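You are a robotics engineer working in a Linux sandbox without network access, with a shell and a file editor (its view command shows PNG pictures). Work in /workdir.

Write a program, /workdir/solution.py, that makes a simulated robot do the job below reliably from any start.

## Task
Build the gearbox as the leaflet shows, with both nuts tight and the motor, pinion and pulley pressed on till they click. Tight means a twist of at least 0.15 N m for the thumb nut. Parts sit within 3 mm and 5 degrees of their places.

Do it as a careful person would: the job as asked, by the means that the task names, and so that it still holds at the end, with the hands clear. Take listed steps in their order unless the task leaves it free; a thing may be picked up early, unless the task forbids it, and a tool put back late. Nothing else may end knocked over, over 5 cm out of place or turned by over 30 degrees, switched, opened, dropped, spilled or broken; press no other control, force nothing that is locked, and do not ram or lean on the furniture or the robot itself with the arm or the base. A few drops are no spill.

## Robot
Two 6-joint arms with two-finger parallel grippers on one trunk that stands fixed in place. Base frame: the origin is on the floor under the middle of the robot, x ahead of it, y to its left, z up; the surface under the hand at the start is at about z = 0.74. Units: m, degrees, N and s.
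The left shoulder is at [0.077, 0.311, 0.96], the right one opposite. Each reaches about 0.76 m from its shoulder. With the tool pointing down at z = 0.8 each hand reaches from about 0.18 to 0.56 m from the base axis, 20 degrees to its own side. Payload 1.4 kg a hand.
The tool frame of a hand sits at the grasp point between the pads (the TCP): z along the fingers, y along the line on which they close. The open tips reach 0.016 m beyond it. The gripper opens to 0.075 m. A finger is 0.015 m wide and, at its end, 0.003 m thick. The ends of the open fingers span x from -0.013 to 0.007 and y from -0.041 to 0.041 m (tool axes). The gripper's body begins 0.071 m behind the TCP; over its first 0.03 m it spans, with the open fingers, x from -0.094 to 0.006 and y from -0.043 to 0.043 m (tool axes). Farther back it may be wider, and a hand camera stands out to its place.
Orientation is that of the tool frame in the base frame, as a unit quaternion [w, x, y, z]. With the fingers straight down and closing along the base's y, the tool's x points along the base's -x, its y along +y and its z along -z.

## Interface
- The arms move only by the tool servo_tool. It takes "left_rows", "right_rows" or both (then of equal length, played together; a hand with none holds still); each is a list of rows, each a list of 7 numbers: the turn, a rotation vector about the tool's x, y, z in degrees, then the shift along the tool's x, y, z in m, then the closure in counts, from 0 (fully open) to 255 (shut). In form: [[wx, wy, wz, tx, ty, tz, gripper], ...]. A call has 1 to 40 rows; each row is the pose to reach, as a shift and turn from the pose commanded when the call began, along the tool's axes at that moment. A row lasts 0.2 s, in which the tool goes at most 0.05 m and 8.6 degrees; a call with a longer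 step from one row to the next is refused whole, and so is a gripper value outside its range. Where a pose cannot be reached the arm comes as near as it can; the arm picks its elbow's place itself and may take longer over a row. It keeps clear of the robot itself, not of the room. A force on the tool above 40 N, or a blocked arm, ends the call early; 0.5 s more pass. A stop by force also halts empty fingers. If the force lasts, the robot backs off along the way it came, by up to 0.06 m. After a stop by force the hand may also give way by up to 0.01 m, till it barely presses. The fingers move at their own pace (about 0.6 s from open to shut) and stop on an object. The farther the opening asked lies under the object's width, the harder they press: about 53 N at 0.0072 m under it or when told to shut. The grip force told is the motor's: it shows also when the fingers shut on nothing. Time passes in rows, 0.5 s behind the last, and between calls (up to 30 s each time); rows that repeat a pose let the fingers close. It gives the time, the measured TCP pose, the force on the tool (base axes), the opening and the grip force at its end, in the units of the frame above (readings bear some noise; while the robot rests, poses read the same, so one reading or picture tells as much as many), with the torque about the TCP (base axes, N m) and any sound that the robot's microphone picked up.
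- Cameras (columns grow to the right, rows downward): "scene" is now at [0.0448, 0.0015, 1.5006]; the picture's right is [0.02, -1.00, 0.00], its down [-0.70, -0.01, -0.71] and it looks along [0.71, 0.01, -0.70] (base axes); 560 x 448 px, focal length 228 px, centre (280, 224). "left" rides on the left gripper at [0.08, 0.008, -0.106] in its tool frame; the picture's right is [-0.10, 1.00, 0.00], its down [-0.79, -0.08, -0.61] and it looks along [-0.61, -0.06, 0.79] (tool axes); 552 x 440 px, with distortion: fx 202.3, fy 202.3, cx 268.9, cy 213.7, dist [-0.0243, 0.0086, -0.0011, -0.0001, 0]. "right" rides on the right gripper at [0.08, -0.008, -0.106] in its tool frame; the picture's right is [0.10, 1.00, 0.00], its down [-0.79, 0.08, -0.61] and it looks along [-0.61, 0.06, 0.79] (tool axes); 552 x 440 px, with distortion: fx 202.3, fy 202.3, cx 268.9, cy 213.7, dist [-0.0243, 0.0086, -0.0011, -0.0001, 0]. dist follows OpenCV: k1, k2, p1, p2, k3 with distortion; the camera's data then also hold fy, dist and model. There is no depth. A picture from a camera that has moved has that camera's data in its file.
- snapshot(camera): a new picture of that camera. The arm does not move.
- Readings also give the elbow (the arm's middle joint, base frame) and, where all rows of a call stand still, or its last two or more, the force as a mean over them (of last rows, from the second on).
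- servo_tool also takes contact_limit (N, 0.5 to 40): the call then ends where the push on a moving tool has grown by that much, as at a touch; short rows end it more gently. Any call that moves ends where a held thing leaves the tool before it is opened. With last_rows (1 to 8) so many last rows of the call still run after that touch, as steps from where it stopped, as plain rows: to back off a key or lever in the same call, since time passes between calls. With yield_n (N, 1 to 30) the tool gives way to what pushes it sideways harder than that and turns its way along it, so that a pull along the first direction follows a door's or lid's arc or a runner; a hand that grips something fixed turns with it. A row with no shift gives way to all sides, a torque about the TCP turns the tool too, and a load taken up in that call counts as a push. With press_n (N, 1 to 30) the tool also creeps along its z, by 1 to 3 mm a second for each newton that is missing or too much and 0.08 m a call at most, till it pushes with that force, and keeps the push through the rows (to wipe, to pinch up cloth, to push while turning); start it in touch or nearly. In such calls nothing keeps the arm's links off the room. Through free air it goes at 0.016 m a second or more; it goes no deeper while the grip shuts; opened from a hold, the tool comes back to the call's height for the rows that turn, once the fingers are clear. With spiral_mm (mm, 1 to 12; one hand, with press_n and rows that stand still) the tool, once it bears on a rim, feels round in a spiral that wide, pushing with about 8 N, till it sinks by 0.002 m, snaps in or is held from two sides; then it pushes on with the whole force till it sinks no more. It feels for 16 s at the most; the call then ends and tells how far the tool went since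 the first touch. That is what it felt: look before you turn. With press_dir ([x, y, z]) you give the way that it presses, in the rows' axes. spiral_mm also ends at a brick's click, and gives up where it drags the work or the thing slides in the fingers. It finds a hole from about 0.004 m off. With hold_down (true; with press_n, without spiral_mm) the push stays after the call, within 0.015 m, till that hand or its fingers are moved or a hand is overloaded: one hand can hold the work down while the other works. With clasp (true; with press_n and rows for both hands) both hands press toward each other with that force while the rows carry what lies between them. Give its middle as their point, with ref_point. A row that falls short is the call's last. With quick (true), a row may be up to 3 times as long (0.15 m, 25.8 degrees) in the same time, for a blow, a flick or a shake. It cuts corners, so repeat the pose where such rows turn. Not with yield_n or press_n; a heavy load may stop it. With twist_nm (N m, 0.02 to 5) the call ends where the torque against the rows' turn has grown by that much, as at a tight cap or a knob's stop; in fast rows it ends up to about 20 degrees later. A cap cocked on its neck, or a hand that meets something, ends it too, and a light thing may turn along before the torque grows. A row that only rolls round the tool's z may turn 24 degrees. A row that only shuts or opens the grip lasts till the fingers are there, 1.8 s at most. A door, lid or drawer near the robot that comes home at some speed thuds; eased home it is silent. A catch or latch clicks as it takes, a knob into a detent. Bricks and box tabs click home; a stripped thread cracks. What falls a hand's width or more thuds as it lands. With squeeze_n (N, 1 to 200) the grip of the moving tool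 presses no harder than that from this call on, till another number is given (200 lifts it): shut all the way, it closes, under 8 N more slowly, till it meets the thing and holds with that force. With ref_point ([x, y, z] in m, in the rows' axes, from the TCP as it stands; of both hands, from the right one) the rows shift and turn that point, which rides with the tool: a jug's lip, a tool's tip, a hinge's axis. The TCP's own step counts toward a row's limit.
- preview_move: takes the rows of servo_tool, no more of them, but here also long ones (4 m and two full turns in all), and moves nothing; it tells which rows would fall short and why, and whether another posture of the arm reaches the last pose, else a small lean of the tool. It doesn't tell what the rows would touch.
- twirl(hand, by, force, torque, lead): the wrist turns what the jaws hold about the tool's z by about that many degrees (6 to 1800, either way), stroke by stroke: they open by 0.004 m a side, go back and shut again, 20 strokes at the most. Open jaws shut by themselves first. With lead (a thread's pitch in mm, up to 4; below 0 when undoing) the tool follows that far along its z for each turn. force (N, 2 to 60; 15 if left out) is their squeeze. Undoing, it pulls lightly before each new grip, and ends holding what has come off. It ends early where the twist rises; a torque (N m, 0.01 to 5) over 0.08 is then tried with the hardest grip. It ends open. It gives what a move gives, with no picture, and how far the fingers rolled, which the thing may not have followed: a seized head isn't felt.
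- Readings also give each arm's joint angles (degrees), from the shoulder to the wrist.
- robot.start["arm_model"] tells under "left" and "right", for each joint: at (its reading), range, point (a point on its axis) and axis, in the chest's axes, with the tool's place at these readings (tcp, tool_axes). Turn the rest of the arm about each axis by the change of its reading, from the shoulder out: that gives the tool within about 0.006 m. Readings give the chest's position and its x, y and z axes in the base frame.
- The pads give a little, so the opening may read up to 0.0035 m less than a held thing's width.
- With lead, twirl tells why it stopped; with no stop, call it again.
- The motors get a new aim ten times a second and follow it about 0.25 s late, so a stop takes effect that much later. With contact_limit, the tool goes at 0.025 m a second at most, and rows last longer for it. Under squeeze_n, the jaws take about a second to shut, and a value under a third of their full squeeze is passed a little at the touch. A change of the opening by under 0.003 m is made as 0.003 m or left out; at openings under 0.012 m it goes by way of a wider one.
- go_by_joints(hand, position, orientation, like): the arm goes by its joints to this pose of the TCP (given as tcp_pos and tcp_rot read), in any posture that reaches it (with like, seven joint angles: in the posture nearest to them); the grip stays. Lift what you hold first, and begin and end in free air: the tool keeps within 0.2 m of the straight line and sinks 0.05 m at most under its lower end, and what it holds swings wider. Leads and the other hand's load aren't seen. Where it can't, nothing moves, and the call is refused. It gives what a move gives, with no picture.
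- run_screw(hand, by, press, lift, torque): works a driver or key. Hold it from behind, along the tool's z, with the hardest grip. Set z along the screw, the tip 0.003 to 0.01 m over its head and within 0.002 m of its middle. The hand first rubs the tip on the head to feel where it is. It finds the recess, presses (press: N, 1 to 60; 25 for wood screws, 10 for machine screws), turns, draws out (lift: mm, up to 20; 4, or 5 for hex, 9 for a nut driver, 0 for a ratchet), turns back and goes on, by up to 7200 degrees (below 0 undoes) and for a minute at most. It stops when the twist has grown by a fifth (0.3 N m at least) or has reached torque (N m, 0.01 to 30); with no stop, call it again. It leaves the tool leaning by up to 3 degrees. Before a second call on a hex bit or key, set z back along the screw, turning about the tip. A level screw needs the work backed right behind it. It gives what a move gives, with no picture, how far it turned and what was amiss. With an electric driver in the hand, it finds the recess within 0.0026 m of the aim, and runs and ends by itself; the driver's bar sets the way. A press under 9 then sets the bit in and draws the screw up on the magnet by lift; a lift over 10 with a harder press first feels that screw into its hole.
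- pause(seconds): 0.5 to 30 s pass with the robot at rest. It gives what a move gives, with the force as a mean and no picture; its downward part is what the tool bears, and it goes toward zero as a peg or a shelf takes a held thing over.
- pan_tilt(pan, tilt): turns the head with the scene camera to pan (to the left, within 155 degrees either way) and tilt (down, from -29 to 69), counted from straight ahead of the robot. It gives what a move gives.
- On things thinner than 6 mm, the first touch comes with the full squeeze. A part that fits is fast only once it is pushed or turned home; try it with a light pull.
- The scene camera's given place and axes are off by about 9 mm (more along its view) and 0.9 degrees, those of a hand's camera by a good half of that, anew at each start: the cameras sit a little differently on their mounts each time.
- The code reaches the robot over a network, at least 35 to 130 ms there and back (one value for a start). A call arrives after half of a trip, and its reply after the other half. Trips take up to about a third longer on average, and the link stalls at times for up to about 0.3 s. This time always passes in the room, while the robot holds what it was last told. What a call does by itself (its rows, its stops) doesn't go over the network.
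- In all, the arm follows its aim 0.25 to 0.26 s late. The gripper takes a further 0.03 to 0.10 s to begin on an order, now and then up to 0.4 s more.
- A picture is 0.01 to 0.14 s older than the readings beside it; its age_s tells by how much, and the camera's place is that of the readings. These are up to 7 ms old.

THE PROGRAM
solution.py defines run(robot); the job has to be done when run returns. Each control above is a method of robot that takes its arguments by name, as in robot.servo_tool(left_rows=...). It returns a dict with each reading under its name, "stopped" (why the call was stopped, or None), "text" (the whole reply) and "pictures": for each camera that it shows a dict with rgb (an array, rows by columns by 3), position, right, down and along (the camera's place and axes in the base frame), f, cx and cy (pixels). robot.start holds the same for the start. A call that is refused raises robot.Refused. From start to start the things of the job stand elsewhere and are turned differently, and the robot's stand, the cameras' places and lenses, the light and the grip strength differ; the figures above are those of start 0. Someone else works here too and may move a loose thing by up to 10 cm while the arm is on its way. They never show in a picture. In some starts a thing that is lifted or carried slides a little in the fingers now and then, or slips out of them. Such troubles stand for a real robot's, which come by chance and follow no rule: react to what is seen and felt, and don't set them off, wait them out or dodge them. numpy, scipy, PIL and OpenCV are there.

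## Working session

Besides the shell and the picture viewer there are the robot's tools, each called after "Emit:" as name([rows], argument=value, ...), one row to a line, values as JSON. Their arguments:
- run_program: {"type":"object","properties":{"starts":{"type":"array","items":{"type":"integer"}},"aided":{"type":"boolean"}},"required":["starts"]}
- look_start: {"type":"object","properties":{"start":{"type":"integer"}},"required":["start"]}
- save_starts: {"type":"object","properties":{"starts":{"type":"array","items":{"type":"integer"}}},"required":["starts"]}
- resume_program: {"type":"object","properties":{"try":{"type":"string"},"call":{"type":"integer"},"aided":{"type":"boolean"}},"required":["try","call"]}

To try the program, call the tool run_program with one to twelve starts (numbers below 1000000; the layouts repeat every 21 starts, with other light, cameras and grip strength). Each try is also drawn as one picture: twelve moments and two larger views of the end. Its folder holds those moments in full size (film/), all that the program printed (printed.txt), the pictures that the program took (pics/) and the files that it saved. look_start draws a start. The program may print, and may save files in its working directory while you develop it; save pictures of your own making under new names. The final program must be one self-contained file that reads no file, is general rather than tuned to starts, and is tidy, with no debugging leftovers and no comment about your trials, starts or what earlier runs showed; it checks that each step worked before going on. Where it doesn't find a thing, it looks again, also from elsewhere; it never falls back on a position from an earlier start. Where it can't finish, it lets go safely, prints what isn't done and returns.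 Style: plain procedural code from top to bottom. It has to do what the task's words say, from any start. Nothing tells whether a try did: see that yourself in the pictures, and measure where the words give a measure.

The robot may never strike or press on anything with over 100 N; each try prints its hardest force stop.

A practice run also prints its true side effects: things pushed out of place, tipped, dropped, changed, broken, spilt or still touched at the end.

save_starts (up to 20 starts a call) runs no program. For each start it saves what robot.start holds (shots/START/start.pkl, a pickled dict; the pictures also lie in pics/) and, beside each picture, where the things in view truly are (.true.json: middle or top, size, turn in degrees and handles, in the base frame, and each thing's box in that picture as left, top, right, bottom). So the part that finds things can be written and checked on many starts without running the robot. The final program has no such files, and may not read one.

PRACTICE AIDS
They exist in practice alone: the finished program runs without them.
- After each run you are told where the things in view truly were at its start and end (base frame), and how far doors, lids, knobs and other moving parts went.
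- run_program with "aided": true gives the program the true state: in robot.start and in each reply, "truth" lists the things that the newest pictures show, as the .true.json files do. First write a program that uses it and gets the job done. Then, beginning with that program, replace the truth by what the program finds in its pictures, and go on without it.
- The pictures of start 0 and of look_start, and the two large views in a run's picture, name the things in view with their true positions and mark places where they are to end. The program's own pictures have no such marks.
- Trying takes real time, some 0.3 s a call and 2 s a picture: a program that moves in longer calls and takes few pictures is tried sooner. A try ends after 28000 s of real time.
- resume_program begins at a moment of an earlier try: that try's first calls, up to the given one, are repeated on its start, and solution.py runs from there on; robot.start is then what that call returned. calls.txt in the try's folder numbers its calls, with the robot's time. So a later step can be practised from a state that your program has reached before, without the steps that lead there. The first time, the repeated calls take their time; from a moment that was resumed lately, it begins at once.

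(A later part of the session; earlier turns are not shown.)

Emit:
run_program(starts=[12,13,14,15,16,17], aided=true)

```text
start 12: the program ran to its end; ended at 1178 s after 616 calls; force stops 0; side effects: none; picture: runs/013_start12/film.png
truly, at the start (base frame, m): white double gear middle [0.547, 0.27, 0.772], turned -90.0 degrees; yellow double gear middle [0.629, 0.27, 0.772], turned -90.0 degrees; blue double gear middle [0.465, 0.27, 0.772], turned -90.0 degrees; red output gear middle [0.465, -0.22, 0.79], turned -90.0 degrees; long spacer middle [0.575, 0.19, 0.774], turned -90.0 degrees; short spacer middle [0.635, 0.19, 0.77], turned -90.0 degrees; pillar sleeve middle [0.575, -0.145, 0.785], turned -90.0 degrees; pillar sleeve middle [0.635, -0.145, 0.785], turned -90.0 degrees; bridge bar middle [0.65, 0.027, 0.777], turned -90.0 degrees; gearbox motor middle [0.455, 0.19, 0.782], turned -90.0 degrees; pinion gear middle [0.515, 0.19, 0.778], turned -90.0 degrees; thumb nut middle [0.455, -0.145, 0.772], turned -90.0 degrees; thumb nut middle [0.515, -0.145, 0.772], turned -90.0 degrees; output pulley middle [0.56, -0.22, 0.771], turned -90.0 degrees
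truly, at the end (base frame, m): white double gear middle [0.545, 0.066, 0.799], turned -140.0 degrees; yellow double gear middle [0.545, 0.04, 0.791], turned -141.0 degrees; blue double gear middle [0.545, 0.012, 0.783], turned -101.0 degrees; red output gear middle [0.545, -0.018, 0.802], turned -101.0 degrees; long spacer middle [0.545, 0.066, 0.782], turned -150.0 degrees; short spacer middle [0.545, 0.04, 0.778], turned -90.0 degrees; pillar sleeve middle [0.545, 0.12, 0.793], turned -99.0 degrees; pillar sleeve middle [0.544, -0.065, 0.793], turned -80.0 degrees; bridge bar middle [0.545, 0.027, 0.815], turned -90.0 degrees; gearbox motor middle [0.545, 0.09, 0.79], turned -91.0 degrees; pinion gear middle [0.545, 0.09, 0.805], turned -89.0 degrees; thumb nut middle [0.545, -0.065, 0.825], turned -118.0 degrees; thumb nut middle [0.546, 0.12, 0.825], turned -91.0 degrees; output pulley middle [0.545, -0.018, 0.825], turned -60.0 degrees; gearbox plate middle [0.545, 0.027, 0.797], turned -90.0 degrees; gearbox board middle [0.55, 0.025, 0.759], turned -90.0 degrees
The gearbox is built.

start 13: the program ran to its end; ended at 1185 s after 620 calls; force stops 0; side effects: none; picture: runs/013_start13/film.png
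truly, at the start (base frame, m): white double gear middle [0.547, 0.27, 0.772], turned -90.0 degrees; yellow double gear middle [0.629, 0.27, 0.772], turned -90.0 degrees; blue double gear middle [0.465, 0.27, 0.772], turned -90.0 degrees; red output gear middle [0.465, -0.22, 0.79], turned -90.0 degrees; long spacer middle [0.575, 0.19, 0.774], turned -90.0 degrees; short spacer middle [0.635, 0.19, 0.77], turned -90.0 degrees; pillar sleeve middle [0.575, -0.145, 0.785], turned -90.0 degrees; pillar sleeve middle [0.635, -0.145, 0.785], turned -90.0 degrees; bridge bar middle [0.65, 0.027, 0.777], turned -90.0 degrees; gearbox motor middle [0.455, 0.19, 0.782], turned -90.0 degrees; pinion gear middle [0.515, 0.19, 0.778], turned -90.0 degrees; thumb nut middle [0.455, -0.145, 0.772], turned -90.0 degrees; thumb nut middle [0.515, -0.145, 0.772], turned -90.0 degrees; output pulley middle [0.56, -0.22, 0.771], turned -90.0 degrees
truly, at the end (base frame, m): white double gear middle [0.545, 0.066, 0.799], turned -141.0 degrees; yellow double gear middle [0.545, 0.039, 0.791], turned -141.0 degrees; blue double gear middle [0.545, 0.012, 0.783], turned -103.0 degrees; red output gear middle [0.545, -0.018, 0.802], turned -90.0 degrees; long spacer middle [0.545, 0.066, 0.782], turned -150.0 degrees; short spacer middle [0.545, 0.039, 0.778], turned -86.0 degrees; pillar sleeve middle [0.545, 0.119, 0.793], turned -95.0 degrees; pillar sleeve middle [0.544, -0.065, 0.793], turned -81.0 degrees; bridge bar middle [0.544, 0.028, 0.815], turned -90.0 degrees; gearbox motor middle [0.545, 0.09, 0.79], turned -91.0 degrees; thumb nut middle [0.544, -0.065, 0.825], turned -121.0 degrees; thumb nut middle [0.545, 0.12, 0.825], turned -99.0 degrees; output pulley middle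 [0.545, -0.018, 0.825], turned -71.0 degrees; gearbox plate middle [0.545, 0.027, 0.797], turned -90.0 degrees; gearbox board middle [0.55, 0.025, 0.759], turned -90.0 degrees
The gearbox is built.

start 14: the program ran to its end; ended at 1598 s after 741 calls; force stops 0; side effects: none; picture: runs/013_start14/film.png
truly, at the start (base frame, m): white double gear middle [0.547, 0.27, 0.772], turned -90.0 degrees; yellow double gear middle [0.629, 0.27, 0.772], turned -90.0 degrees; blue double gear middle [0.465, 0.27, 0.772], turned -90.0 degrees; red output gear middle [0.465, -0.22, 0.79], turned -90.0 degrees; long spacer middle [0.575, 0.19, 0.774], turned -90.0 degrees; short spacer middle [0.635, 0.19, 0.77], turned -90.0 degrees; pillar sleeve middle [0.575, -0.145, 0.785], turned -90.0 degrees; pillar sleeve middle [0.635, -0.145, 0.785], turned -90.0 degrees; bridge bar middle [0.65, 0.028, 0.777], turned -90.0 degrees; gearbox motor middle [0.455, 0.19, 0.782], turned -90.0 degrees; pinion gear middle [0.515, 0.19, 0.778], turned -90.0 degrees; thumb nut middle [0.455, -0.145, 0.772], turned -90.0 degrees; thumb nut middle [0.515, -0.145, 0.772], turned -90.0 degrees; output pulley middle [0.56, -0.22, 0.771], turned -90.0 degrees
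truly, at the end (base frame, m): white double gear middle [0.545, 0.066, 0.799], turned -141.0 degrees; yellow double gear middle [0.545, 0.04, 0.791], turned -141.0 degrees; blue double gear middle [0.545, 0.012, 0.783], turned -101.0 degrees; red output gear middle [0.545, -0.018, 0.802], turned -91.0 degrees; long spacer middle [0.545, 0.066, 0.782], turned -38.0 degrees; short spacer middle [0.545, 0.04, 0.778], turned -89.0 degrees; pillar sleeve middle [0.545, 0.12, 0.793], turned -98.0 degrees; pillar sleeve middle [0.544, -0.065, 0.793], turned -92.0 degrees; bridge bar middle [0.544, 0.028, 0.815], turned -90.0 degrees; gearbox motor middle [0.545, 0.09, 0.79], turned -90.0 degrees; thumb nut middle [0.544, -0.065, 0.825], turned -121.0 degrees; thumb nut middle [0.545, 0.12, 0.825], turned -98.0 degrees; output pulley middle [0.545, -0.018, 0.825], turned -70.0 degrees; gearbox plate middle [0.545, 0.027, 0.797], turned -90.0 degrees; gearbox board middle [0.55, 0.025, 0.759], turned -90.0 degrees
At the bridge: the fingers missed the bridge.
At the bridge: the bridge is not where it was.
At the bridge: the bridge is not where it was.
At the bridge: the bridge is not where it was.
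At the bridge: the bridge is not where it was.
At the bridge: the bridge is not where it was.
At the bridge: the way of the right hand is blocked.
At the first nut: the left arm was stopped at the first nut.
At the first nut: the first nut has slipped out.
The gearbox is built.

start 15: the program ran to its end; ended at 1144 s after 601 calls; force stops 0; side effects: none; picture: runs/013_start15/film.png
truly, at the start (base frame, m): white double gear middle [0.547, 0.27, 0.772], turned -90.0 degrees; yellow double gear middle [0.629, 0.27, 0.772], turned -90.0 degrees; blue double gear middle [0.465, 0.27, 0.772], turned -90.0 degrees; red output gear middle [0.465, -0.22, 0.79], turned -90.0 degrees; long spacer middle [0.575, 0.19, 0.774], turned -90.0 degrees; short spacer middle [0.635, 0.19, 0.77], turned -90.0 degrees; pillar sleeve middle [0.575, -0.145, 0.785], turned -90.0 degrees; pillar sleeve middle [0.635, -0.145, 0.785], turned -90.0 degrees; bridge bar middle [0.65, 0.028, 0.777], turned -90.0 degrees; gearbox motor middle [0.455, 0.19, 0.782], turned -90.0 degrees; pinion gear middle [0.515, 0.19, 0.778], turned -90.0 degrees; thumb nut middle [0.455, -0.145, 0.772], turned -90.0 degrees; thumb nut middle [0.515, -0.145, 0.772], turned -90.0 degrees; output pulley middle [0.56, -0.22, 0.771], turned -90.0 degrees
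truly, at the end (base frame, m): white double gear middle [0.545, 0.066, 0.799], turned -150.0 degrees; yellow double gear middle [0.545, 0.04, 0.791], turned -150.0 degrees; blue double gear middle [0.545, 0.012, 0.783], turned -101.0 degrees; red output gear middle [0.544, -0.018, 0.802], turned -89.0 degrees; long spacer middle [0.545, 0.066, 0.782], turned -148.0 degrees; short spacer middle [0.545, 0.04, 0.778], turned -90.0 degrees; pillar sleeve middle [0.545, 0.12, 0.793], turned -96.0 degrees; pillar sleeve middle [0.544, -0.065, 0.793], turned -90.0 degrees; bridge bar middle [0.544, 0.027, 0.815], turned -90.0 degrees; gearbox motor middle [0.545, 0.09, 0.79], turned -91.0 degrees; thumb nut middle [0.544, -0.065, 0.825], turned -121.0 degrees; thumb nut middle [0.545, 0.12, 0.825], turned -86.0 degrees; output pulley middle [0.544, -0.018, 0.825], turned -60.0 degrees; gearbox plate middle [0.545, 0.027, 0.797], turned -90.0 degrees; gearbox board middle [0.55, 0.025, 0.759], turned -90.0 degrees
The gearbox is built.

start 16: the program ran to its end; ended at 1125 s after 559 calls; force stops 0; side effects: none; picture: runs/013_start16/film.png
truly, at the start (base frame, m): white double gear middle [0.547, 0.27, 0.772], turned -90.0 degrees; yellow double gear middle [0.629, 0.27, 0.772], turned -90.0 degrees; blue double gear middle [0.465, 0.27, 0.772], turned -90.0 degrees; red output gear middle [0.465, -0.22, 0.79], turned -90.0 degrees; long spacer middle [0.575, 0.19, 0.774], turned -90.0 degrees; short spacer middle [0.635, 0.19, 0.77], turned -90.0 degrees; pillar sleeve middle [0.575, -0.145, 0.785], turned -90.0 degrees; pillar sleeve middle [0.635, -0.145, 0.785], turned -90.0 degrees; bridge bar middle [0.65, 0.027, 0.777],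 turned -90.0 degrees; gearbox motor middle [0.455, 0.19, 0.782], turned -90.0 degrees; pinion gear middle [0.515, 0.19, 0.778], turned -90.0 degrees; thumb nut middle [0.455, -0.145, 0.772], turned -90.0 degrees; thumb nut middle [0.515, -0.145, 0.772], turned -90.0 degrees; output pulley middle [0.56, -0.22, 0.771], turned -90.0 degrees
truly, at the end (base frame, m): white double gear middle [0.545, 0.066, 0.799], turned -141.0 degrees; yellow double gear middle [0.545, 0.04, 0.791], turned -141.0 degrees; blue double gear middle [0.545, 0.012, 0.783], turned -101.0 degrees; red output gear middle [0.545, -0.018, 0.802], turned -89.0 degrees; long spacer middle [0.545, 0.066, 0.782], turned -150.0 degrees; short spacer middle [0.545, 0.039, 0.778], turned -89.0 degrees; pillar sleeve middle [0.545, 0.12, 0.793], turned -96.0 degrees; pillar sleeve middle [0.544, -0.066, 0.793], turned -83.0 degrees; bridge bar middle [0.544, 0.027, 0.815], turned -90.0 degrees; gearbox motor middle [0.545, 0.09, 0.79], turned -90.0 degrees; pinion gear middle [0.545, 0.09, 0.805], turned -96.0 degrees; thumb nut middle [0.544, -0.065, 0.825], turned -118.0 degrees; thumb nut middle [0.545, 0.12, 0.825], turned -87.0 degrees; output pulley middle [0.545, -0.018, 0.825], turned -61.0 degrees; gearbox plate middle [0.545, 0.027, 0.797], turned -90.0 degrees; gearbox board middle [0.55, 0.025, 0.759], turned -90.0 degrees
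The gearbox is built.

start 17: the program ran to its end; ended at 1002 s after 471 calls; force stops 0; side effects: none; picture: runs/013_start17/film.png
truly, at the start (base frame, m): white double gear middle [0.547, 0.27, 0.772], turned -90.0 degrees; yellow double gear middle [0.629, 0.27, 0.772], turned -90.0 degrees; blue double gear middle [0.465, 0.27, 0.772], turned -90.0 degrees; red output gear middle [0.465, -0.22, 0.79], turned -90.0 degrees; long spacer middle [0.575, 0.19, 0.774], turned -90.0 degrees; short spacer middle [0.635, 0.19, 0.77], turned -90.0 degrees; pillar sleeve middle [0.575, -0.145, 0.785], turned -90.0 degrees; pillar sleeve middle [0.635, -0.145, 0.785], turned -90.0 degrees; bridge bar middle [0.65, 0.028, 0.777], turned -90.0 degrees; gearbox motor middle [0.455, 0.19, 0.782], turned -90.0 degrees; pinion gear middle [0.515, 0.19, 0.778], turned -90.0 degrees; thumb nut middle [0.455, -0.145, 0.772], turned -90.0 degrees; thumb nut middle [0.515, -0.145, 0.772], turned -90.0 degrees; output pulley middle [0.56, -0.22, 0.771], turned -90.0 degrees
truly, at the end (base frame, m): white double gear middle [0.545, 0.067, 0.799], turned -141.0 degrees; yellow double gear middle [0.545, 0.041, 0.791], turned -140.0 degrees; blue double gear middle [0.545, 0.013, 0.783], turned -101.0 degrees; red output gear middle [0.545, -0.017, 0.802], turned -90.0 degrees; long spacer middle [0.545, 0.067, 0.782], turned -149.0 degrees; short spacer middle [0.545, 0.041, 0.778], turned -90.0 degrees; pillar sleeve middle [0.545, 0.121, 0.793], turned -95.0 degrees; pillar sleeve middle [0.544, -0.064, 0.793], turned -91.0 degrees; bridge bar middle [0.544, 0.028, 0.815], turned -90.0 degrees; gearbox motor middle [0.545, 0.091, 0.79],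 turned -91.0 degrees; pinion gear middle [0.545, 0.091, 0.805], turned -100.0 degrees; thumb nut middle [0.455, -0.06, 0.772], turned -177.0 degrees; thumb nut middle [0.545, 0.121, 0.825], turned -95.0 degrees; output pulley middle [0.56, -0.22, 0.771], turned -90.0 degrees; gearbox plate middle [0.545, 0.028, 0.797], turned -90.0 degrees; gearbox board middle [0.55, 0.025, 0.759], turned -90.0 degrees
At the bridge: the left arm was stopped (stopped in row 35 (left hand): the arm was blocked (arm near the robot's body); the commanded pose is now the measured one).
At the second nut: the second nut has slipped out.
At the second nut: there is no room to put the second nut down.
At the second nut: there is no room to put the second nut down.
At the second nut: there is no room to put the second nut down.
At the second nut: there is no room to put the second nut down.
At the second nut: there is no room to put the second nut down.
At the second nut: there is no room to put the second nut down.
At the second nut: there is no room to put the second nut down.
At the second nut: there is no room to put the second nut down.
At the second nut: there is no room to put the second nut down.
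At the second nut: there is no room to put the second nut down.
At the end: there is no room to put the second nut down.
Not done: second nut, pulley.
```

```bash
cd /workdir; ls runs/013_start12; for s in 12 13 14 15 16 17; do echo "== $s"; grep -a "HEARD\|STOP\|FAILURE\|LEFT\|look failed\|refit" runs/013_start$s/dev.txt | cut -c1-170 | grep -av "LEFT .* 1 \[" | head -40; tail -1 runs/013_start$s/dev.txt | cut -c1-300; done
```

```text
calls.txt
dev.txt
film
film.png
log.pkl
pics
printed.txt
solution.py
== 12
[25 78 206]    refit ('left',) motor 0.57 90 [ 0.74 90.  ] [-0.64 -0.81  0.  ]
[42 105 375] HEARD snap
[68 147 578] HEARD snap
[71 149 600]    refit ('left', 'right') pinion 0.57 46 [ 0.65 54.  ] [0.49 0.09 1.57]
[86 176 700]    refit ('left', 'right') long spacer 0.65 51 [ 0.71 51.  ] [ 0.42 -0.01 -0.31]
[103 206 826]    refit ('left',) short spacer 0.62 57 [ 0.67 57.  ] [-0.42  0.15  0.  ]
[162 304 1308]    refit ('left', 'right') blue gear 0.69 175 [  0.7 174. ] [ 0.12  0.01 -0.19]
[172 324 1367]    refit ('left',) yellow gear 0.64 141 [  0.66 143.  ] [-0.05 -0.92  0.  ]
[195 362 1531]    refit ('left',) white gear 0.45 134 [  0.47 132.  ] [ 0.47 -0.39  0.  ]
[216 394 1808]    refit ('left', 'right') white gear 0.64 135 [  0.65 139.  ] [ 0.25 -0.02 -0.43]
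[314 582 2682]    refit ('left',) first nut 0.06 50 [ 0.91 47.  ] [-1.45  0.    0.05]
[361 708 3466]    refit ('left',) first nut 0.70 78 [ 0.7 78. ] [ 0.14 -0.02 -0.06]
[366 722 3554]    refit ('left',) first nut 0.69 79 [ 0.86 77.  ] [ 0.31 -0.14  0.03]
[376 750 3734]    refit ('left',) first nut 0.69 77 [ 0.69 77.  ] [-0.02  0.   -0.  ]
[381 764 3815]    refit ('left',) first nut 0.62 76 [ 0.61 76.  ] [ 0.04  0.04 -0.02]
[421 803 4224]    refit ('left',) first nut 0.51 77 [ 0.7 79. ] [0.47 0.28 0.14]
[426 817 4298]    refit ('left',) first nut 0.62 78 [ 0.71 78.  ] [0.4  0.07 0.02]
[451 868 4585]    refit ('right',) second nut 0.02 44 [ 0.94 38.  ] [-2.24 -0.05  0.15]
[606 1159 6476] HEARD snap
[606 1159 6476] STOP stopped in row 3 (right hand): the arm was blocked; the commanded pose is now the measured one []
[617 1178 6530] {'go_by_joints': 6.0566222080051375, 'pan_tilt': 1.9324076350021642, 'snapshot': 357.0635814669913, 'servo_tool': 5960.672694461973}
== 13
[38 99 330] HEARD snap
[41 101 353]    refit ('left', 'right') motor 0.52 36 [ 0.68 29.  ] [ 0.51  0.09 -1.85]
[45 107 378]    refit ('left', 'right') motor 0.59 78 [ 0.63 78.  ] [ 0.01  0.21 -0.18]
[60 136 475] HEARD snap
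[63 138 495]    refit ('left', 'right') pinion 0.58 47 [ 0.57 50.  ] [ 0.03 -0.06  1.21]
[173 325 1292]    refit ('left',) yellow gear 0.63 134 [  0.71 134.  ] [-0.4  -0.56  0.  ]
[196 364 1455]    refit ('left',) white gear 0.51 121 [  0.51 120.  ] [ 0.57 -0.93  0.  ]
[210 384 1579]    refit ('left', 'right') white gear 0.65 130 [  0.64 130.  ] [-0.01  0.02  0.29]
[312 577 2596]    refit ('left',) first nut 0.13 48 [ 0.91 46.  ] [-0.91  0.03 -0.42]
[441 830 4385]    refit ('right',) second nut 0.69 67 [ 0.7 68. ] [-0.71 -0.53  0.  ]
[455 857 4555]    refit ('right',) second nut 0.11 40 [ 0.88 39.  ] [-0.88  0.01 -0.21]
[594 1140 6496]    refit ('right',) pulley 0.66 107 [  0.66 107.  ] [ 0.44 -0.13  0.  ]
[610 1164 6700] HEARD snap
[610 1164 6700] STOP stopped in row 3 (right hand): the arm was blocked; the commanded pose is now the measured one []
[621 1185 6796] {'go_by_joints': 6.3820500599977095, 'pan_tilt': 2.4518751540017547, 'snapshot': 387.6473582000108, 'servo_tool': 6195.867057509953}
== 14
[27 78 214]    refit ('left',) motor 0.67 101 [  0.83 100.  ] [-0.17 -1.41 -0.  ]
[42 101 385] HEARD snap
[45 104 410]    refit ('left', 'right') motor 0.65 35 [ 0.78 36.  ] [ 0.07  0.03 -1.17]
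[65 139 574] HEARD snap
[68 142 591]    refit ('left', 'right') pinion 0.55 43 [ 0.53 48.  ] [ 0.75 -0.17  0.97]
[188 341 1491]    refit ('left',) white gear 0.55 123 [  0.53 123.  ] [ 0.29 -1.14  0.  ]
[204 366 1664]    refit ('left', 'right') white gear 0.63 126 [  0.63 126.  ] [-0.   -0.    0.13]
[262 470 2224] FAILURE the fingers missed the bridge 
[274 512 2339]    refit ('right',) bridge 0.35 187 [  0.31 182.  ] [-1.46 10.97  0.04]
[274 512 2339] FAILURE the bridge is not where it was 
[284 554 2430]    refit ('right',) bridge 0.36 195 [  0.45 189.  ] [ 2.49  4.67 -0.03]
[284 554 2430] FAILURE the bridge is not where it was 
[294 599 2527]    refit ('right',) bridge 0.39 185 [  0.54 191.  ] [-1.6  -4.76  0.  ]
[294 599 2527] FAILURE the bridge is not where it was 
[304 640 2626]    refit ('right',) bridge 0.43 191 [  0.6 197. ] [-1.72 -5.41 -0.02]
[306 644 2635]    refit ('right',) bridge 0.32 163 [  0.51 140.  ] [ 4.61 14.97  0.03]
[306 644 2635] FAILURE the bridge is not where it was 
[316 685 2750]    refit ('right',) bridge 0.42 189 [  0.49 200.  ] [-0.33 -4.96  0.02]
[316 685 2750] FAILURE the bridge is not where it was 
[319 694 2770] FAILURE the way of the right hand is blocked 
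[329 736 2881]    refit ('right',) bridge 0.37 198 [  0.58 188.  ] [ 1.87  6.03 -0.02]
[331 740 2893]    refit ('right',) bridge 0.46 145 [  0.54 130.  ] [ 1.73  6.42 -0.01]
[424 927 4027]    refit ('left',) first nut 0.12 39 [ 0.93 42.  ] [-1.89 -0.   -0.06]
[504 1130 5338] STOP stopped in row 16 (left hand): the held thing left the tool; the commanded pose is now the measured one []
[504 1134 5338] FAILURE the left arm was stopped at the first nut 
[518 1165 5524] STOP stopped in row 19 (left hand): the held thing left the tool; the commanded pose is now the measured one []
[518 1170 5524] FAILURE the first nut has slipped out 
[545 1234 5782]    refit ('left',) first nut 0.57 38 [ 0.57 37.  ] [-0.08  0.04 -0.03]
[552 1249 5895]    refit ('left',) first nut 0.57 71 [ 0.63 71.  ] [-0.29  0.17  0.04]
[567 1275 6042]    refit ('right',) second nut 0.67 66 [ 0.68 66.  ] [-0.58 -0.32  0.  ]
[569 1278 6052]    refit ('right',) second nut 0.69 68 [ 0.72 67.  ] [-0.57 -0.23  0.  ]
[583 1305 6276]    refit ('right',) second nut 0.39 39 [ 0.85 38.  ] [-0.73 -0.02 -0.06]
[722 1564 8041]    refit ('right',) pulley 0.61 101 [  0.63 101.  ] [0.09 0.35 0.  ]
[733 1581 8209] HEARD snap
[742 1598 8286] {'go_by_joints': 6.2713653950013395, 'pan_tilt': 1.7503112060003332, 'snapshot': 478.73842311600674, 'servo_tool': 7427.838969627017}
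== 15
[25 78 210]    refit ('left',) motor 0.60 93 [ 0.73 93.  ] [-0.71 -0.18  0.  ]
[41 103 362] HEARD snap
[44 106 385]    refit ('left', 'right') motor 0.63 32 [ 0.57 39.  ] [-0.36  0.06  0.02]
[65 143 556] HEARD snap
[68 146 574]    refit ('left', 'right') pinion 0.61 44 [ 0.77 49.  ] [ 0.53 -0.01  1.19]
[102 206 817]    refit ('left',) short spacer 0.65 54 [ 0.66 54.  ] [-0.32  0.13  0.  ]
[151 287 1188]    refit ('left',) blue gear 0.70 146 [  0.7 146. ] [0.16 0.   0.  ]
[175 328 1356]    refit ('left',) yellow gear 0.67 134 [  0.73 133.  ] [ 0.32 -0.33  0.  ]
[197 365 1520]    refit ('left',) white gear 0.68 108 [  0.78 107.  ] [-0.29 -1.17  0.  ]
[199 369 1529]    refit ('left',) white gear 0.63 123 [  0.64 122.  ] [1.07 0.12 0.  ]
[311 576 2599]    refit ('left',) first nut 0.08 46 [ 0.9 43. ] [-1.9  -0.02 -0.11]
[405 801 3982]    refit ('right',) second nut 0.64 73 [ 0.69 72.  ] [-0.44 -0.55  0.  ]
[417 827 4192]    refit ('right',) second nut 0.02 41 [ 0.89 39.  ] [-1.34 -0.   -0.68]
[579 1104 6056]    refit ('right',) pulley 0.66 110 [  0.66 110.  ] [0.15 0.11 0.  ]
[593 1127 6257] HEARD snap
[602 1144 6306] {'go_by_joints': 3.9815711519986507, 'pan_tilt': 2.180228419998457, 'snapshot': 344.61946955999156, 'servo_tool': 5755.674215731004}
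== 16
[41 101 352] HEARD snap
[66 142 546] HEARD snap
[69 144 563]    refit ('left', 'right') pinion 0.63 53 [ 0.69 55.  ] [ 0.18 -0.02  0.34]
[103 202 778]    refit ('left',) short spacer 0.58 56 [ 0.56 56.  ] [-1.15  0.5   0.  ]
[152 282 1141]    refit ('left',) blue gear 0.69 154 [  0.73 154.  ] [0.1  0.44 0.  ]
[166 305 1274]    refit ('left', 'right') blue gear 0.70 170 [  0.71 170.  ] [-0.   -0.04 -0.01]
[176 324 1331]    refit ('left',) yellow gear 0.61 141 [  0.61 141.  ] [ 0.03 -0.78  0.  ]
[190 346 1456]    refit ('left', 'right') yellow gear 0.70 142 [  0.72 143.  ] [ 0.15  0.02 -0.13]
[198 361 1505]    refit ('left',) white gear 0.62 115 [  0.79 115.  ] [ 0.24 -1.34  0.  ]
[200 365 1514]    refit ('left',) white gear 0.47 127 [  0.51 126.  ] [ 0.41 -1.28  0.  ]
[212 383 1655]    refit ('left', 'right') white gear 0.64 124 [  0.69 124.  ] [ 0.18 -0.05 -0.14]
[314 569 2581]    refit ('left',) first nut 0.14 51 [ 0.78 49.  ] [-1.37 -0.   -0.42]
[406 789 3952]    refit ('right',) second nut 0.70 63 [ 0.7 64. ] [-0.55 -0.32  0.  ]
[421 819 4161]    refit ('right',) second nut 0.03 41 [ 0.93 36.  ] [-1.47 -0.01 -0.41]
[524 1067 5605]    refit ('right',) pulley 0.64 100 [  0.64 100.  ] [0.15 0.01 0.  ]
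[551 1107 5933] HEARD snap
[554 1109 5958]    refit ('right', 'left') pulley 0.70 119 [  0.67 117.  ] [-0.22 -0.02  0.3 ]
[560 1124 6005] {'go_by_joints': 3.7958572339994134, 'pan_tilt': 2.406074457001523, 'snapshot': 376.8404411820011, 'servo_tool': 5411.346695275999}
== 17
[24 76 207]    look failed right 0.02 (np.float64(0.43967868881035316), 550) [ 1.67 -0.24  0.19] 1.8062030148125436
[26 77 213]    look failed right 0.02 (np.float64(0.43864966270354594), 546) [0.52 0.2  0.09] 0.8791173650048248
[29 79 221]    refit ('left',) motor 0.61 84 [ 0.67 83.  ] [-0.39 -0.69 -0.  ]
[31 82 231]    refit ('left',) motor 0.69 95 [ 0.82 94.  ] [-0.16 -1.34  0.  ]
[47 106 408] HEARD snap
[70 144 607] HEARD snap
[107 204 875]    refit ('left',) short spacer 0.67 53 [ 0.68 53.  ] [ 0.02 -0.13  0.  ]
[135 248 1076]    refit ('right', 'left') red gear 0.55 215 [  0.71 223.  ] [0.7  0.46 0.98]
[144 261 1166]    refit ('right', 'left') red gear 0.66 253 [  0.69 256.  ] [ 0.09  0.14 -0.03]
[175 315 1391]    refit ('left',) yellow gear 0.58 132 [  0.61 132.  ] [-0.07 -0.79  0.  ]
[198 351 1583]    refit ('left',) white gear 0.67 111 [  0.79 107.  ] [ 0.6 -1.1  0. ]
[200 355 1591]    refit ('left',) white gear 0.56 123 [  0.56 122.  ] [ 0.65 -0.88  0.  ]
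[213 375 1751]    refit ('left', 'right') white gear 0.69 132 [  0.66 132.  ] [ 0.24  0.   -0.14]
[228 404 1885]    refit ('right', 'left') first sleeve 0.43 83 [ 0.59 82.  ] [-0.76  0.24  1.02]
[235 416 2009]    refit ('right', 'left') first sleeve 0.51 71 [ 0.95 81.  ] [ 0.21  0.96 -0.76]
[250 443 2108]    refit ('right', 'left') second sleeve 0.62 84 [ 0.67 84.  ] [-0.    0.15 -0.06]
[257 456 2219]    refit ('right', 'left') second sleeve 0.54 72 [ 1. 75.] [-0.14  1.   -0.6 ]
[262 461 2258] STOP stopped in row 35 (left hand): the arm was blocked (arm near the robot's body); the commanded pose is now the measured one []
[262 470 2258] FAILURE the left arm was stopped (stopped in row 35 (left hand): the arm was blocked (arm near the robot's body); the commanded pose is now the measured on
[381 758 4122]    refit ('left',) first nut 0.53 73 [ 0.68 72.  ] [ 0.35  0.08 -0.08]
[398 786 4262]    refit ('right',) second nut 0.68 73 [ 0.66 73.  ] [-0.18 -0.14  0.  ]
[400 789 4269]    refit ('right',) second nut 0.69 77 [ 0.71 76.  ] [-0.08 -0.22  0.  ]
[407 800 4311]    refit ('right', 'left') second nut 0.61 73 [ 0.69 74.  ] [-0.1   0.15  0.14]
[411 807 4348] STOP stopped in row 7 (right hand): the held thing left the tool; the commanded pose is now the measured one []
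[411 809 4348] FAILURE the second nut has slipped out 
[454 939 4689]    refit ('left',) second nut 0.68 73 [ 0.69 75.  ] [ 0.5  -0.31 -0.  ]
[456 942 4697]    refit ('left',) second nut 0.48 77 [ 0.58 78.  ] [ 2.9  -1.22  0.01]
[458 946 4718] FAILURE there is no room to put the second nut down 
[459 952 4744] FAILURE there is no room to put the second nut down 
[460 957 4766] FAILURE there is no room to put the second nut down 
[461 962 4786] FAILURE there is no room to put the second nut down 
[462 967 4804] FAILURE there is no room to put the second nut down 
[463 971 4817] FAILURE there is no room to put the second nut down 
[464 974 4831] FAILURE there is no room to put the second nut down 
[465 978 4845] FAILURE there is no room to put the second nut down 
[466 982 4860] FAILURE there is no room to put the second nut down 
[467 985 4876] FAILURE there is no room to put the second nut down 
[469 989 4900] HEARD thud
[472 1002 4923] {'go_by_joints': 6.749663957998564, 'pan_tilt': 1.6824766000027012, 'snapshot': 297.1244749970065, 'servo_tool': 4384.206151112994, 'pause': 6.828118933000951}
```

View /workdir/runs/013_start12/film.png

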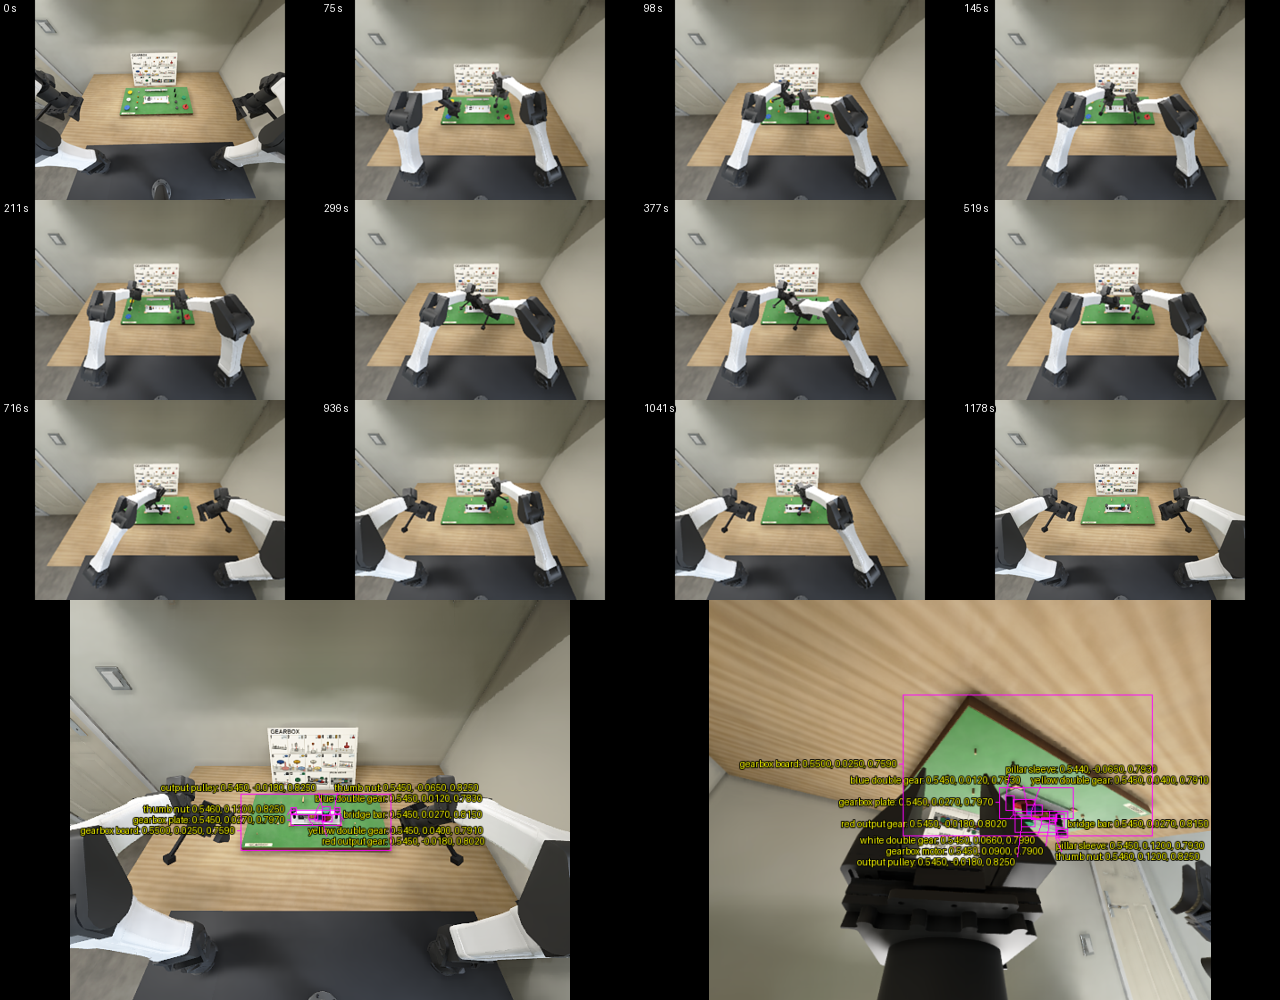

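```bash
cd /workdir; awk '/===== first nut/,/===== second nut/' runs/013_start12/dev.txt | cut -c1-200 | grep -av "settle\|watch\|unseen"
```

```text
[291 526 2410] ===== first nut left tilt 48 -39.99999999999999 -20 True
[298 546 2442] pick [ -35.39 -169.95   -0.  ] off [-0.45 -0.31  1.1 ]
[299 548 2452] gap 22.1 57.2
[305 558 2494]    held 1 [-0.59 -3.46 22.77] tilt [ 0.09 -0.13] yaw -20.5 in hand [ 8.1  -0.03 21.47] 48.7 err [-0.14 -0.09 -0.23] tilt 1 yaw -70.0
[309 567 2519]    down [-0.03 -0.7   9.93] F [-1.4, 0.6, 3.3] M [0.07, 0.09, 0.0] lead [ 0.16  0.93  0.56 -1.01  0.36  0.17] gap 22.1 57.1
[310 570 2547]    wiggle [-1.58  0.63  5.85] F [-0.3, -0.3, 1.3] M [0.14, 0.01, -0.02] lead [-0.13  0.83  0.75  3.04 -0.28  0.38] gap 22.1 56.7
[314 582 2682]    refit ('left',) first nut 0.06 50 [ 0.91 47.  ] [-1.45  0.    0.05]
[314 582 2682]    first turn 55 -90 [0.16 0.56 5.69] F [-9.1, -1.3, -0.2] M [0.0, -0.07, 0.05] lead [-0.25  0.47  0.04 -0.25 -0.54 -0.24] gap 22.9 15.7
[316 585 2701]      open 0 [ 0.06 -0.06  5.63] err [ 0.5  -0.69  0.63] tilt 0 yaw 149.0
[319 597 2778]    turned [ 0.06 -0.06  5.63] F [-7.7, -0.7, -0.6] M [0.05, -0.03, 0.01] lead [-0.19  0.51 -0.1  -0.19 -0.33 -0.14] gap 22.9 12.0
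[321 598 2786]      open 1 [ 0.05 -0.09  5.15] err [ 0.49 -0.74  0.15] tilt 0 yaw 4.0
[324 611 2861]    turned [ 0.05 -0.09  5.15] F [-6.8, -1.0, 0.4] M [0.02, 0.05, 0.05] lead [-0.23  0.99 -1.11  0.93 -0.43 -0.51] gap 22.7 9.7
[326 612 2869]      open 2 [ 0.06 -0.14  4.83] err [ 0.5  -0.8  -0.17] tilt 0 yaw -139.0
[329 624 2947]    turned [ 0.06 -0.14  4.83] F [-11.3, -1.1, 0.8] M [0.16, -0.04, 0.04] lead [-0.27  0.65 -0.4   0.25 -0.51 -0.26] gap 22.3 15.1
[331 626 2954]      open 3 [ 0.06 -0.17  4.34] err [ 0.49 -0.85  0.34] tilt 0 yaw 76.0
[334 638 3025]    turned [ 0.06 -0.17  4.34] F [-10.0, -2.2, -0.3] M [0.03, 0.07, 0.07] lead [-0.34  0.93 -0.81  0.74 -0.71 -0.64] gap 22.3 15.3
[336 640 3033]      open 4 [ 0.07 -0.18  3.97] err [ 0.5  -0.86 -0.03] tilt 0 yaw -69.0
[339 652 3116]    turned [ 0.07 -0.18  3.97] F [-10.1, -0.5, 0.7] M [0.09, -0.17, 0.06] lead [-0.33  0.74 -0.46  0.25 -0.59 -0.16] gap 22.9 15.3
[341 653 3124]      open 5 [ 0.07 -0.19  3.54] err [ 0.5  -0.87  0.54] tilt 0 yaw 145.0
[344 666 3200]    turned [ 0.07 -0.19  3.54] F [-12.0, -0.7, -0.4] M [0.11, -0.19, 0.05] lead [-0.26  0.28  0.45 -0.59 -0.52  0.22] gap 22.9 11.5
[346 667 3207]      open 6 [ 0.06 -0.21  3.25] err [ 0.49 -0.89  0.25] tilt 0 yaw -1.0
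[349 680 3284]    turned [ 0.06 -0.21  3.25] F [-9.3, -1.0, -0.3] M [0.11, -0.11, 0.09] lead [-0.32  0.29  0.46 -0.6  -0.56  0.01] gap 22.9 11.2
[351 681 3293]      open 7 [ 0.06 -0.21  2.81] err [ 0.49 -0.89 -0.19] tilt 0 yaw -145.0
[354 693 3368]    turned [ 0.06 -0.21  2.81] F [-11.1, -0.9, 0.3] M [0.1, 0.03, 0.04] lead [-0.32  0.69 -0.24  0.17 -0.73 -0.55] gap 22.7 9.8
[356 694 3376]      open 8 [ 0.06 -0.21  2.41] err [ 0.48 -0.89  0.41] tilt 0 yaw 72.0
[359 707 3458]    turned [ 0.06 -0.21  2.41] F [-11.4, -0.7, 0.4] M [0.11, 0.01, 0.06] lead [-0.35  0.59 -0.05 -0.16 -0.68 -0.16] gap 22.5 9.6
[361 708 3466]    refit ('left',) first nut 0.70 78 [ 0.7 78. ] [ 0.14 -0.02 -0.06]
[361 708 3466]      open 9 [ 0.07 -0.23  1.92] err [ 0.49 -0.91 -0.08] tilt 0 yaw -74.0
[364 721 3545]    turned [ 0.07 -0.23  1.92] F [-2.9, -1.1, -1.0] M [0.12, -0.17, 0.05] lead [-0.37  0.84 -0.58  0.44 -0.59 -0.15] gap 22.5 15.1
[366 722 3554]    refit ('left',) first nut 0.69 79 [ 0.86 77.  ] [ 0.31 -0.14  0.03]
[366 722 3554]      open 10 [ 0.08 -0.24  1.74] err [-0.5  -0.92  0.73] tilt 0 yaw 140.0
[369 735 3638]    turned [ 0.08 -0.24  1.74] F [-11.7, -0.6, 0.4] M [0.11, -0.16, 0.07] lead [-0.36  0.72 -0.44  0.44 -0.81 -0.65] gap 22.9 15.6
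[371 736 3650]      open 11 [ 0.08 -0.25  1.1 ] err [ 0.51 -0.94  0.1 ] tilt 0 yaw -6.0
[374 749 3725]    turned [ 0.08 -0.25  1.1 ] F [-10.9, -1.2, 1.2] M [0.09, -0.04, 0.02] lead [-0.33  0.6  -0.19  0.05 -0.61 -0.26] gap 22.9 11.9
[376 750 3734]    refit ('left',) first nut 0.69 77 [ 0.69 77.  ] [-0.02  0.   -0.  ]
[376 750 3734]      open 12 [ 0.08 -0.24  0.71] err [ 0.51 -0.93 -0.3 ] tilt 0 yaw -151.0
[379 763 3807]    turned [ 0.08 -0.24  0.71] F [-10.8, -1.3, 0.0] M [0.12, -0.19, 0.04] lead [-0.36  0.84 -0.57  0.55 -0.78 -0.65] gap 22.9 9.9
[381 764 3815]    refit ('left',) first nut 0.62 76 [ 0.61 76.  ] [ 0.04  0.04 -0.02]
[381 764 3815]      open 13 [ 0.08 -0.23  0.28] err [ 0.51 -0.92  0.28] tilt 0 yaw 65.0
[384 772 3846]    tighten 4 head 51.2 [ 0.08 -0.23  0.28] F [8.6, -7.0, -2.3] M [0.09, 0.08, 0.07] lead [-0.05 -1.12  0.31 -0.4  -0.48 -0.11] gap 22.3 45.4
[385 773 3855]    tighten 8 head 47.2 [ 0.08 -0.23  0.28] F [6.8, -4.8, -1.2] M [0.09, 0.13, 0.06] lead [-0.11 -0.91 -0.17  0.09 -0.62 -0.13] gap 22.3 45.3
[386 774 3864]    tighten 12 head 43.3 [ 0.08 -0.23  0.28] F [6.4, -4.8, -1.7] M [0.01, 0.13, 0.04] lead [-0.08 -0.98 -0.08  0.05 -0.68 -0.21] gap 22.3 45.9
[387 774 3873]    tighten 16 head 39.5 [ 0.08 -0.23  0.28] F [4.1, -3.8, -0.3] M [0.04, 0.12, 0.1] lead [-0.12 -1.09  0.11 -0.16 -0.73 -0.45] gap 22.3 45.5
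[388 775 3882]    tighten 20 head 35.6 [ 0.08 -0.23  0.28] F [7.0, -5.3, -2.7] M [0.1, 0.09, 0.09] lead [-0.06 -1.2   0.36 -0.39 -0.72 -0.5 ] gap 22.3 45.6
[389 776 3893]    tighten 24 head 31.6 [ 0.08 -0.23  0.28] F [6.0, -3.7, -0.7] M [-0.17, -0.08, 0.06] lead [-0.18 -1.24  0.34 -0.35 -0.88 -0.58] gap 22.1 45.2
[390 777 3901]    tighten 28 head 28.0 [ 0.08 -0.23  0.28] F [5.0, -4.3, -1.3] M [-0.13, 0.11, 0.11] lead [-0.26 -1.35  0.54 -0.61 -1.1  -1.05] gap 22.1 45.2
[391 778 3912]    tighten 32 head 23.8 [ 0.08 -0.23  0.28] F [6.4, -4.3, -1.3] M [0.0, -0.05, 0.07] lead [-0.15 -1.28  0.46 -0.41 -0.87 -0.82] gap 22.1 45.3
[392 779 3922]    tighten 36 head 19.8 [ 0.08 -0.23  0.28] F [6.3, -3.6, -3.0] M [-0.07, 0.0, 0.12] lead [-0.17 -1.28  0.28 -0.12 -0.89 -0.76] gap 22.1 45.4
[393 780 3934]    tighten 40 head 15.8 [ 0.08 -0.23  0.28] F [-1.1, -0.1, -1.1] M [-0.06, -0.11, 0.1] lead [-0.19 -1.35  0.35 -0.18 -0.95 -0.72] gap 22.1 45.1
[394 781 3943]    tighten 44 head 11.7 [ 0.08 -0.23  0.28] F [5.1, -3.6, -2.6] M [-0.07, -0.12, 0.08] lead [-0.21 -1.25  0.29 -0.1  -0.83 -0.71] gap 22.1 45.1
[395 781 3954]    tighten 48 head 7.3 [ 0.08 -0.23  0.28] F [4.3, -2.2, -2.5] M [-0.08, 0.04, 0.05] lead [-0.11 -1.16 -0.03  0.33 -0.43 -0.33] gap 22.1 45.2
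[396 782 3965]    tighten 52 head 3.6 [ 0.08 -0.23  0.28] F [4.8, -3.0, -2.4] M [-0.03, -0.1, 0.04] lead [-0.17 -1.23  0.18  0.01 -0.63 -0.71] gap 22.1 45.0
[397 783 3977]    tighten 56 head -0.5 [ 0.08 -0.23  0.28] F [0.0, -1.0, -1.0] M [0.11, -0.04, 0.05] lead [-0.22 -1.27  0.12  0.23 -0.62 -0.61] gap 22.1 45.2
[398 784 3986]    tighten 60 head -4.4 [ 0.08 -0.23  0.28] F [5.0, -2.6, -2.6] M [-0.06, 0.02, 0.04] lead [-0.17 -1.29  0.11  0.29 -0.61 -0.68] gap 22.1 44.5
[399 785 3996]    tighten 64 head -8.5 [ 0.08 -0.23  0.28] F [5.0, -2.1, -2.4] M [-0.09, -0.07, 0.04] lead [-0.15 -1.36  0.4  -0.14 -0.49 -0.72] gap 22.1 44.8
[400 786 4006]    tighten 68 head -12.7 [ 0.08 -0.23  0.28] F [5.4, -2.4, -2.0] M [-0.15, -0.02, 0.03] lead [-0.31 -1.42  0.6  -0.37 -0.44 -0.61] gap 22.1 44.7
[401 787 4017]    tighten 72 head -16.7 [ 0.08 -0.23  0.28] F [3.5, -2.3, -3.1] M [0.06, 0.15, 0.1] lead [-0.15 -1.37  0.42 -0.11 -0.32 -0.55] gap 22.1 44.7
[402 788 4029]    tighten 76 head -20.5 [ 0.08 -0.23  0.28] F [1.3, -2.0, -3.9] M [-0.02, -0.02, 0.06] lead [-0.26 -1.35  0.33 -0.07 -0.63 -0.72] gap 22.1 45.2
[403 788 4039]    tighten 80 head -24.4 [ 0.08 -0.23  0.28] F [-0.7, -0.3, -1.8] M [-0.27, 0.01, 0.05] lead [-0.26 -0.84 -0.65  0.95 -0.68 -0.71] gap 22.1 45.1
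[404 789 4050]    tighten 84 head -28.5 [ 0.08 -0.23  0.28] F [0.7, -0.3, -0.4] M [-0.11, 0.01, 0.03] lead [-0.24  0.27 -0.56  0.85 -0.57 -0.72] gap 22.1 45.1
[405 790 4059]    tighten 88 head -32.6 [ 0.08 -0.23  0.28] F [-4.8, -0.3, 1.2] M [0.06, 0.0, 0.09] lead [-0.16  0.69 -0.62  0.9  -0.39 -0.65] gap 22.1 45.4
[406 791 4069]    tighten 92 head -36.7 [ 0.08 -0.23  0.28] F [-2.6, 0.1, 0.0] M [0.04, -0.03, 0.09] lead [-0.15  0.7  -0.58  0.82 -0.35 -0.56] gap 22.1 44.6
[407 792 4079]    tighten 96 head -40.5 [ 0.08 -0.23  0.28] F [-7.6, 0.7, 2.4] M [-0.01, 0.09, 0.11] lead [-0.19  0.7  -0.66  0.98 -0.5  -0.66] gap 22.1 44.7
[408 793 4090]    tighten 100 head -44.5 [ 0.08 -0.23  0.28] F [-4.5, -0.6, 0.5] M [0.02, -0.01, 0.09] lead [-0.2   0.74 -0.71  0.99 -0.48 -0.74] gap 22.1 45.2
[409 793 4101]    tighten 104 head -48.6 [ 0.08 -0.23  0.28] F [-4.9, 0.8, 0.5] M [-0.1, -0.1, 0.06] lead [-0.22  0.78 -0.83  1.1  -0.46 -0.61] gap 22.1 44.8
[410 794 4112]    tighten 108 head -52.7 [ 0.08 -0.23  0.28] F [-3.0, -1.6, 0.0] M [-0.04, 0.01, 0.13] lead [-0.19  0.75 -0.66  0.87 -0.34 -0.55] gap 22.1 45.0
[411 795 4124]    tighten 112 head -56.6 [ 0.08 -0.23  0.28] F [-7.4, 0.3, 1.8] M [0.1, -0.05, 0.11] lead [-0.19  0.72 -0.68  0.94 -0.35 -0.67] gap 22.1 44.6
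[412 796 4136]    tighten 116 head -60.8 [ 0.08 -0.23  0.28] F [-5.4, -0.1, -0.1] M [-0.12, -0.09, 0.06] lead [-0.25  0.68 -0.5   0.66 -0.42 -0.48] gap 22.1 45.3
[413 797 4148]    tighten 120 head -64.7 [ 0.08 -0.23  0.28] F [-0.7, 0.0, 0.0] M [-0.05, 0.05, 0.11] lead [-0.29  0.76 -0.56  0.64 -0.38 -0.61] gap 22.1 44.4
[414 798 4158]    tighten 124 head -68.2 [ 0.08 -0.23  0.28] F [-0.6, -0.9, -0.6] M [0.04, 0.08, 0.08] lead [-0.29  1.03 -1.14  1.45 -0.69 -1.24] gap 22.1 45.2
[415 798 4170]    tighten 128 head -72.2 [ 0.08 -0.23  0.28] F [-4.3, -1.0, -0.1] M [0.12, 0.07, 0.04] lead [-0.27  0.98 -1.05  1.3  -0.61 -1.14] gap 22.1 45.1
[416 799 4180]    tighten 132 head -76.1 [ 0.08 -0.23  0.28] F [-6.2, -0.2, -0.4] M [-0.08, 0.02, 0.11] lead [-0.27  1.11 -1.36  1.66 -0.6  -1.36] gap 22.1 45.0
[417 800 4192]    tighten 136 head -80.7 [ 0.08 -0.23  0.28] F [-9.6, -0.5, 0.4] M [-0.09, -0.16, 0.17] lead [-0.24  0.4   0.14 -0.04 -0.45 -0.56] gap 22.1 44.9
[418 801 4203]    tighten 140 head -84.5 [ 0.08 -0.23  0.28] F [-6.9, -0.7, 0.0] M [-0.06, 0.02, 0.04] lead [-0.31  0.65 -0.34  0.6  -0.58 -0.92] gap 22.1 44.7
[419 802 4213]    tighten 144 head -88.4 [ 0.08 -0.23  0.28] F [-5.9, -0.4, 0.3] M [-0.03, 0.02, 0.09] lead [-0.27  0.69 -0.43  0.74 -0.49 -1.  ] gap 22.1 44.7
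[421 803 4224]    refit ('left',) first nut 0.51 77 [ 0.7 79. ] [0.47 0.28 0.14]
[421 803 4224]      open 14 [ 0.09 -0.22  0.3 ] err [-0.48 -0.91  0.3 ] tilt 0 yaw -77.0
[424 816 4290]    turned [ 0.09 -0.22  0.3 ] F [-10.4, -1.2, 0.3] M [0.05, 0.07, 0.14] lead [-0.32  0.6  -0.26  0.8  -0.18 -1.06] gap 22.9 11.3
[426 817 4298]    refit ('left',) first nut 0.62 78 [ 0.71 78.  ] [0.4  0.07 0.02]
[426 817 4298]      open 15 [ 0.1  -0.23  0.16] err [-0.47 -0.91  0.16] tilt 0 yaw -85.0
[429 825 4334]    tighten 4 head 51.8 [ 0.1  -0.23  0.16] F [5.3, -5.5, -2.6] M [0.18, -0.15, 0.17] lead [-0.07 -1.52  0.95 -0.95 -0.7  -1.1 ] gap 22.1 45.0
[430 826 4347]    tighten 8 head 47.6 [ 0.1  -0.23  0.16] F [8.2, -7.6, -1.8] M [0.3, 0.16, 0.44] lead [-0.16 -1.1   0.18 -0.17 -0.63 -0.87] gap 22.1 44.6
[434 830 4362] LEFT first nut 1 [ 0.1  -0.11  0.19] [ 0.08 -0.67] fast True err [-0.47 -0.8   0.19] tilt 0 yaw -91.0
[434 830 4366]    plan value 34.3
[434 830 4366] ===== second nut right tilt 36 29.999999999999996 20 True
```

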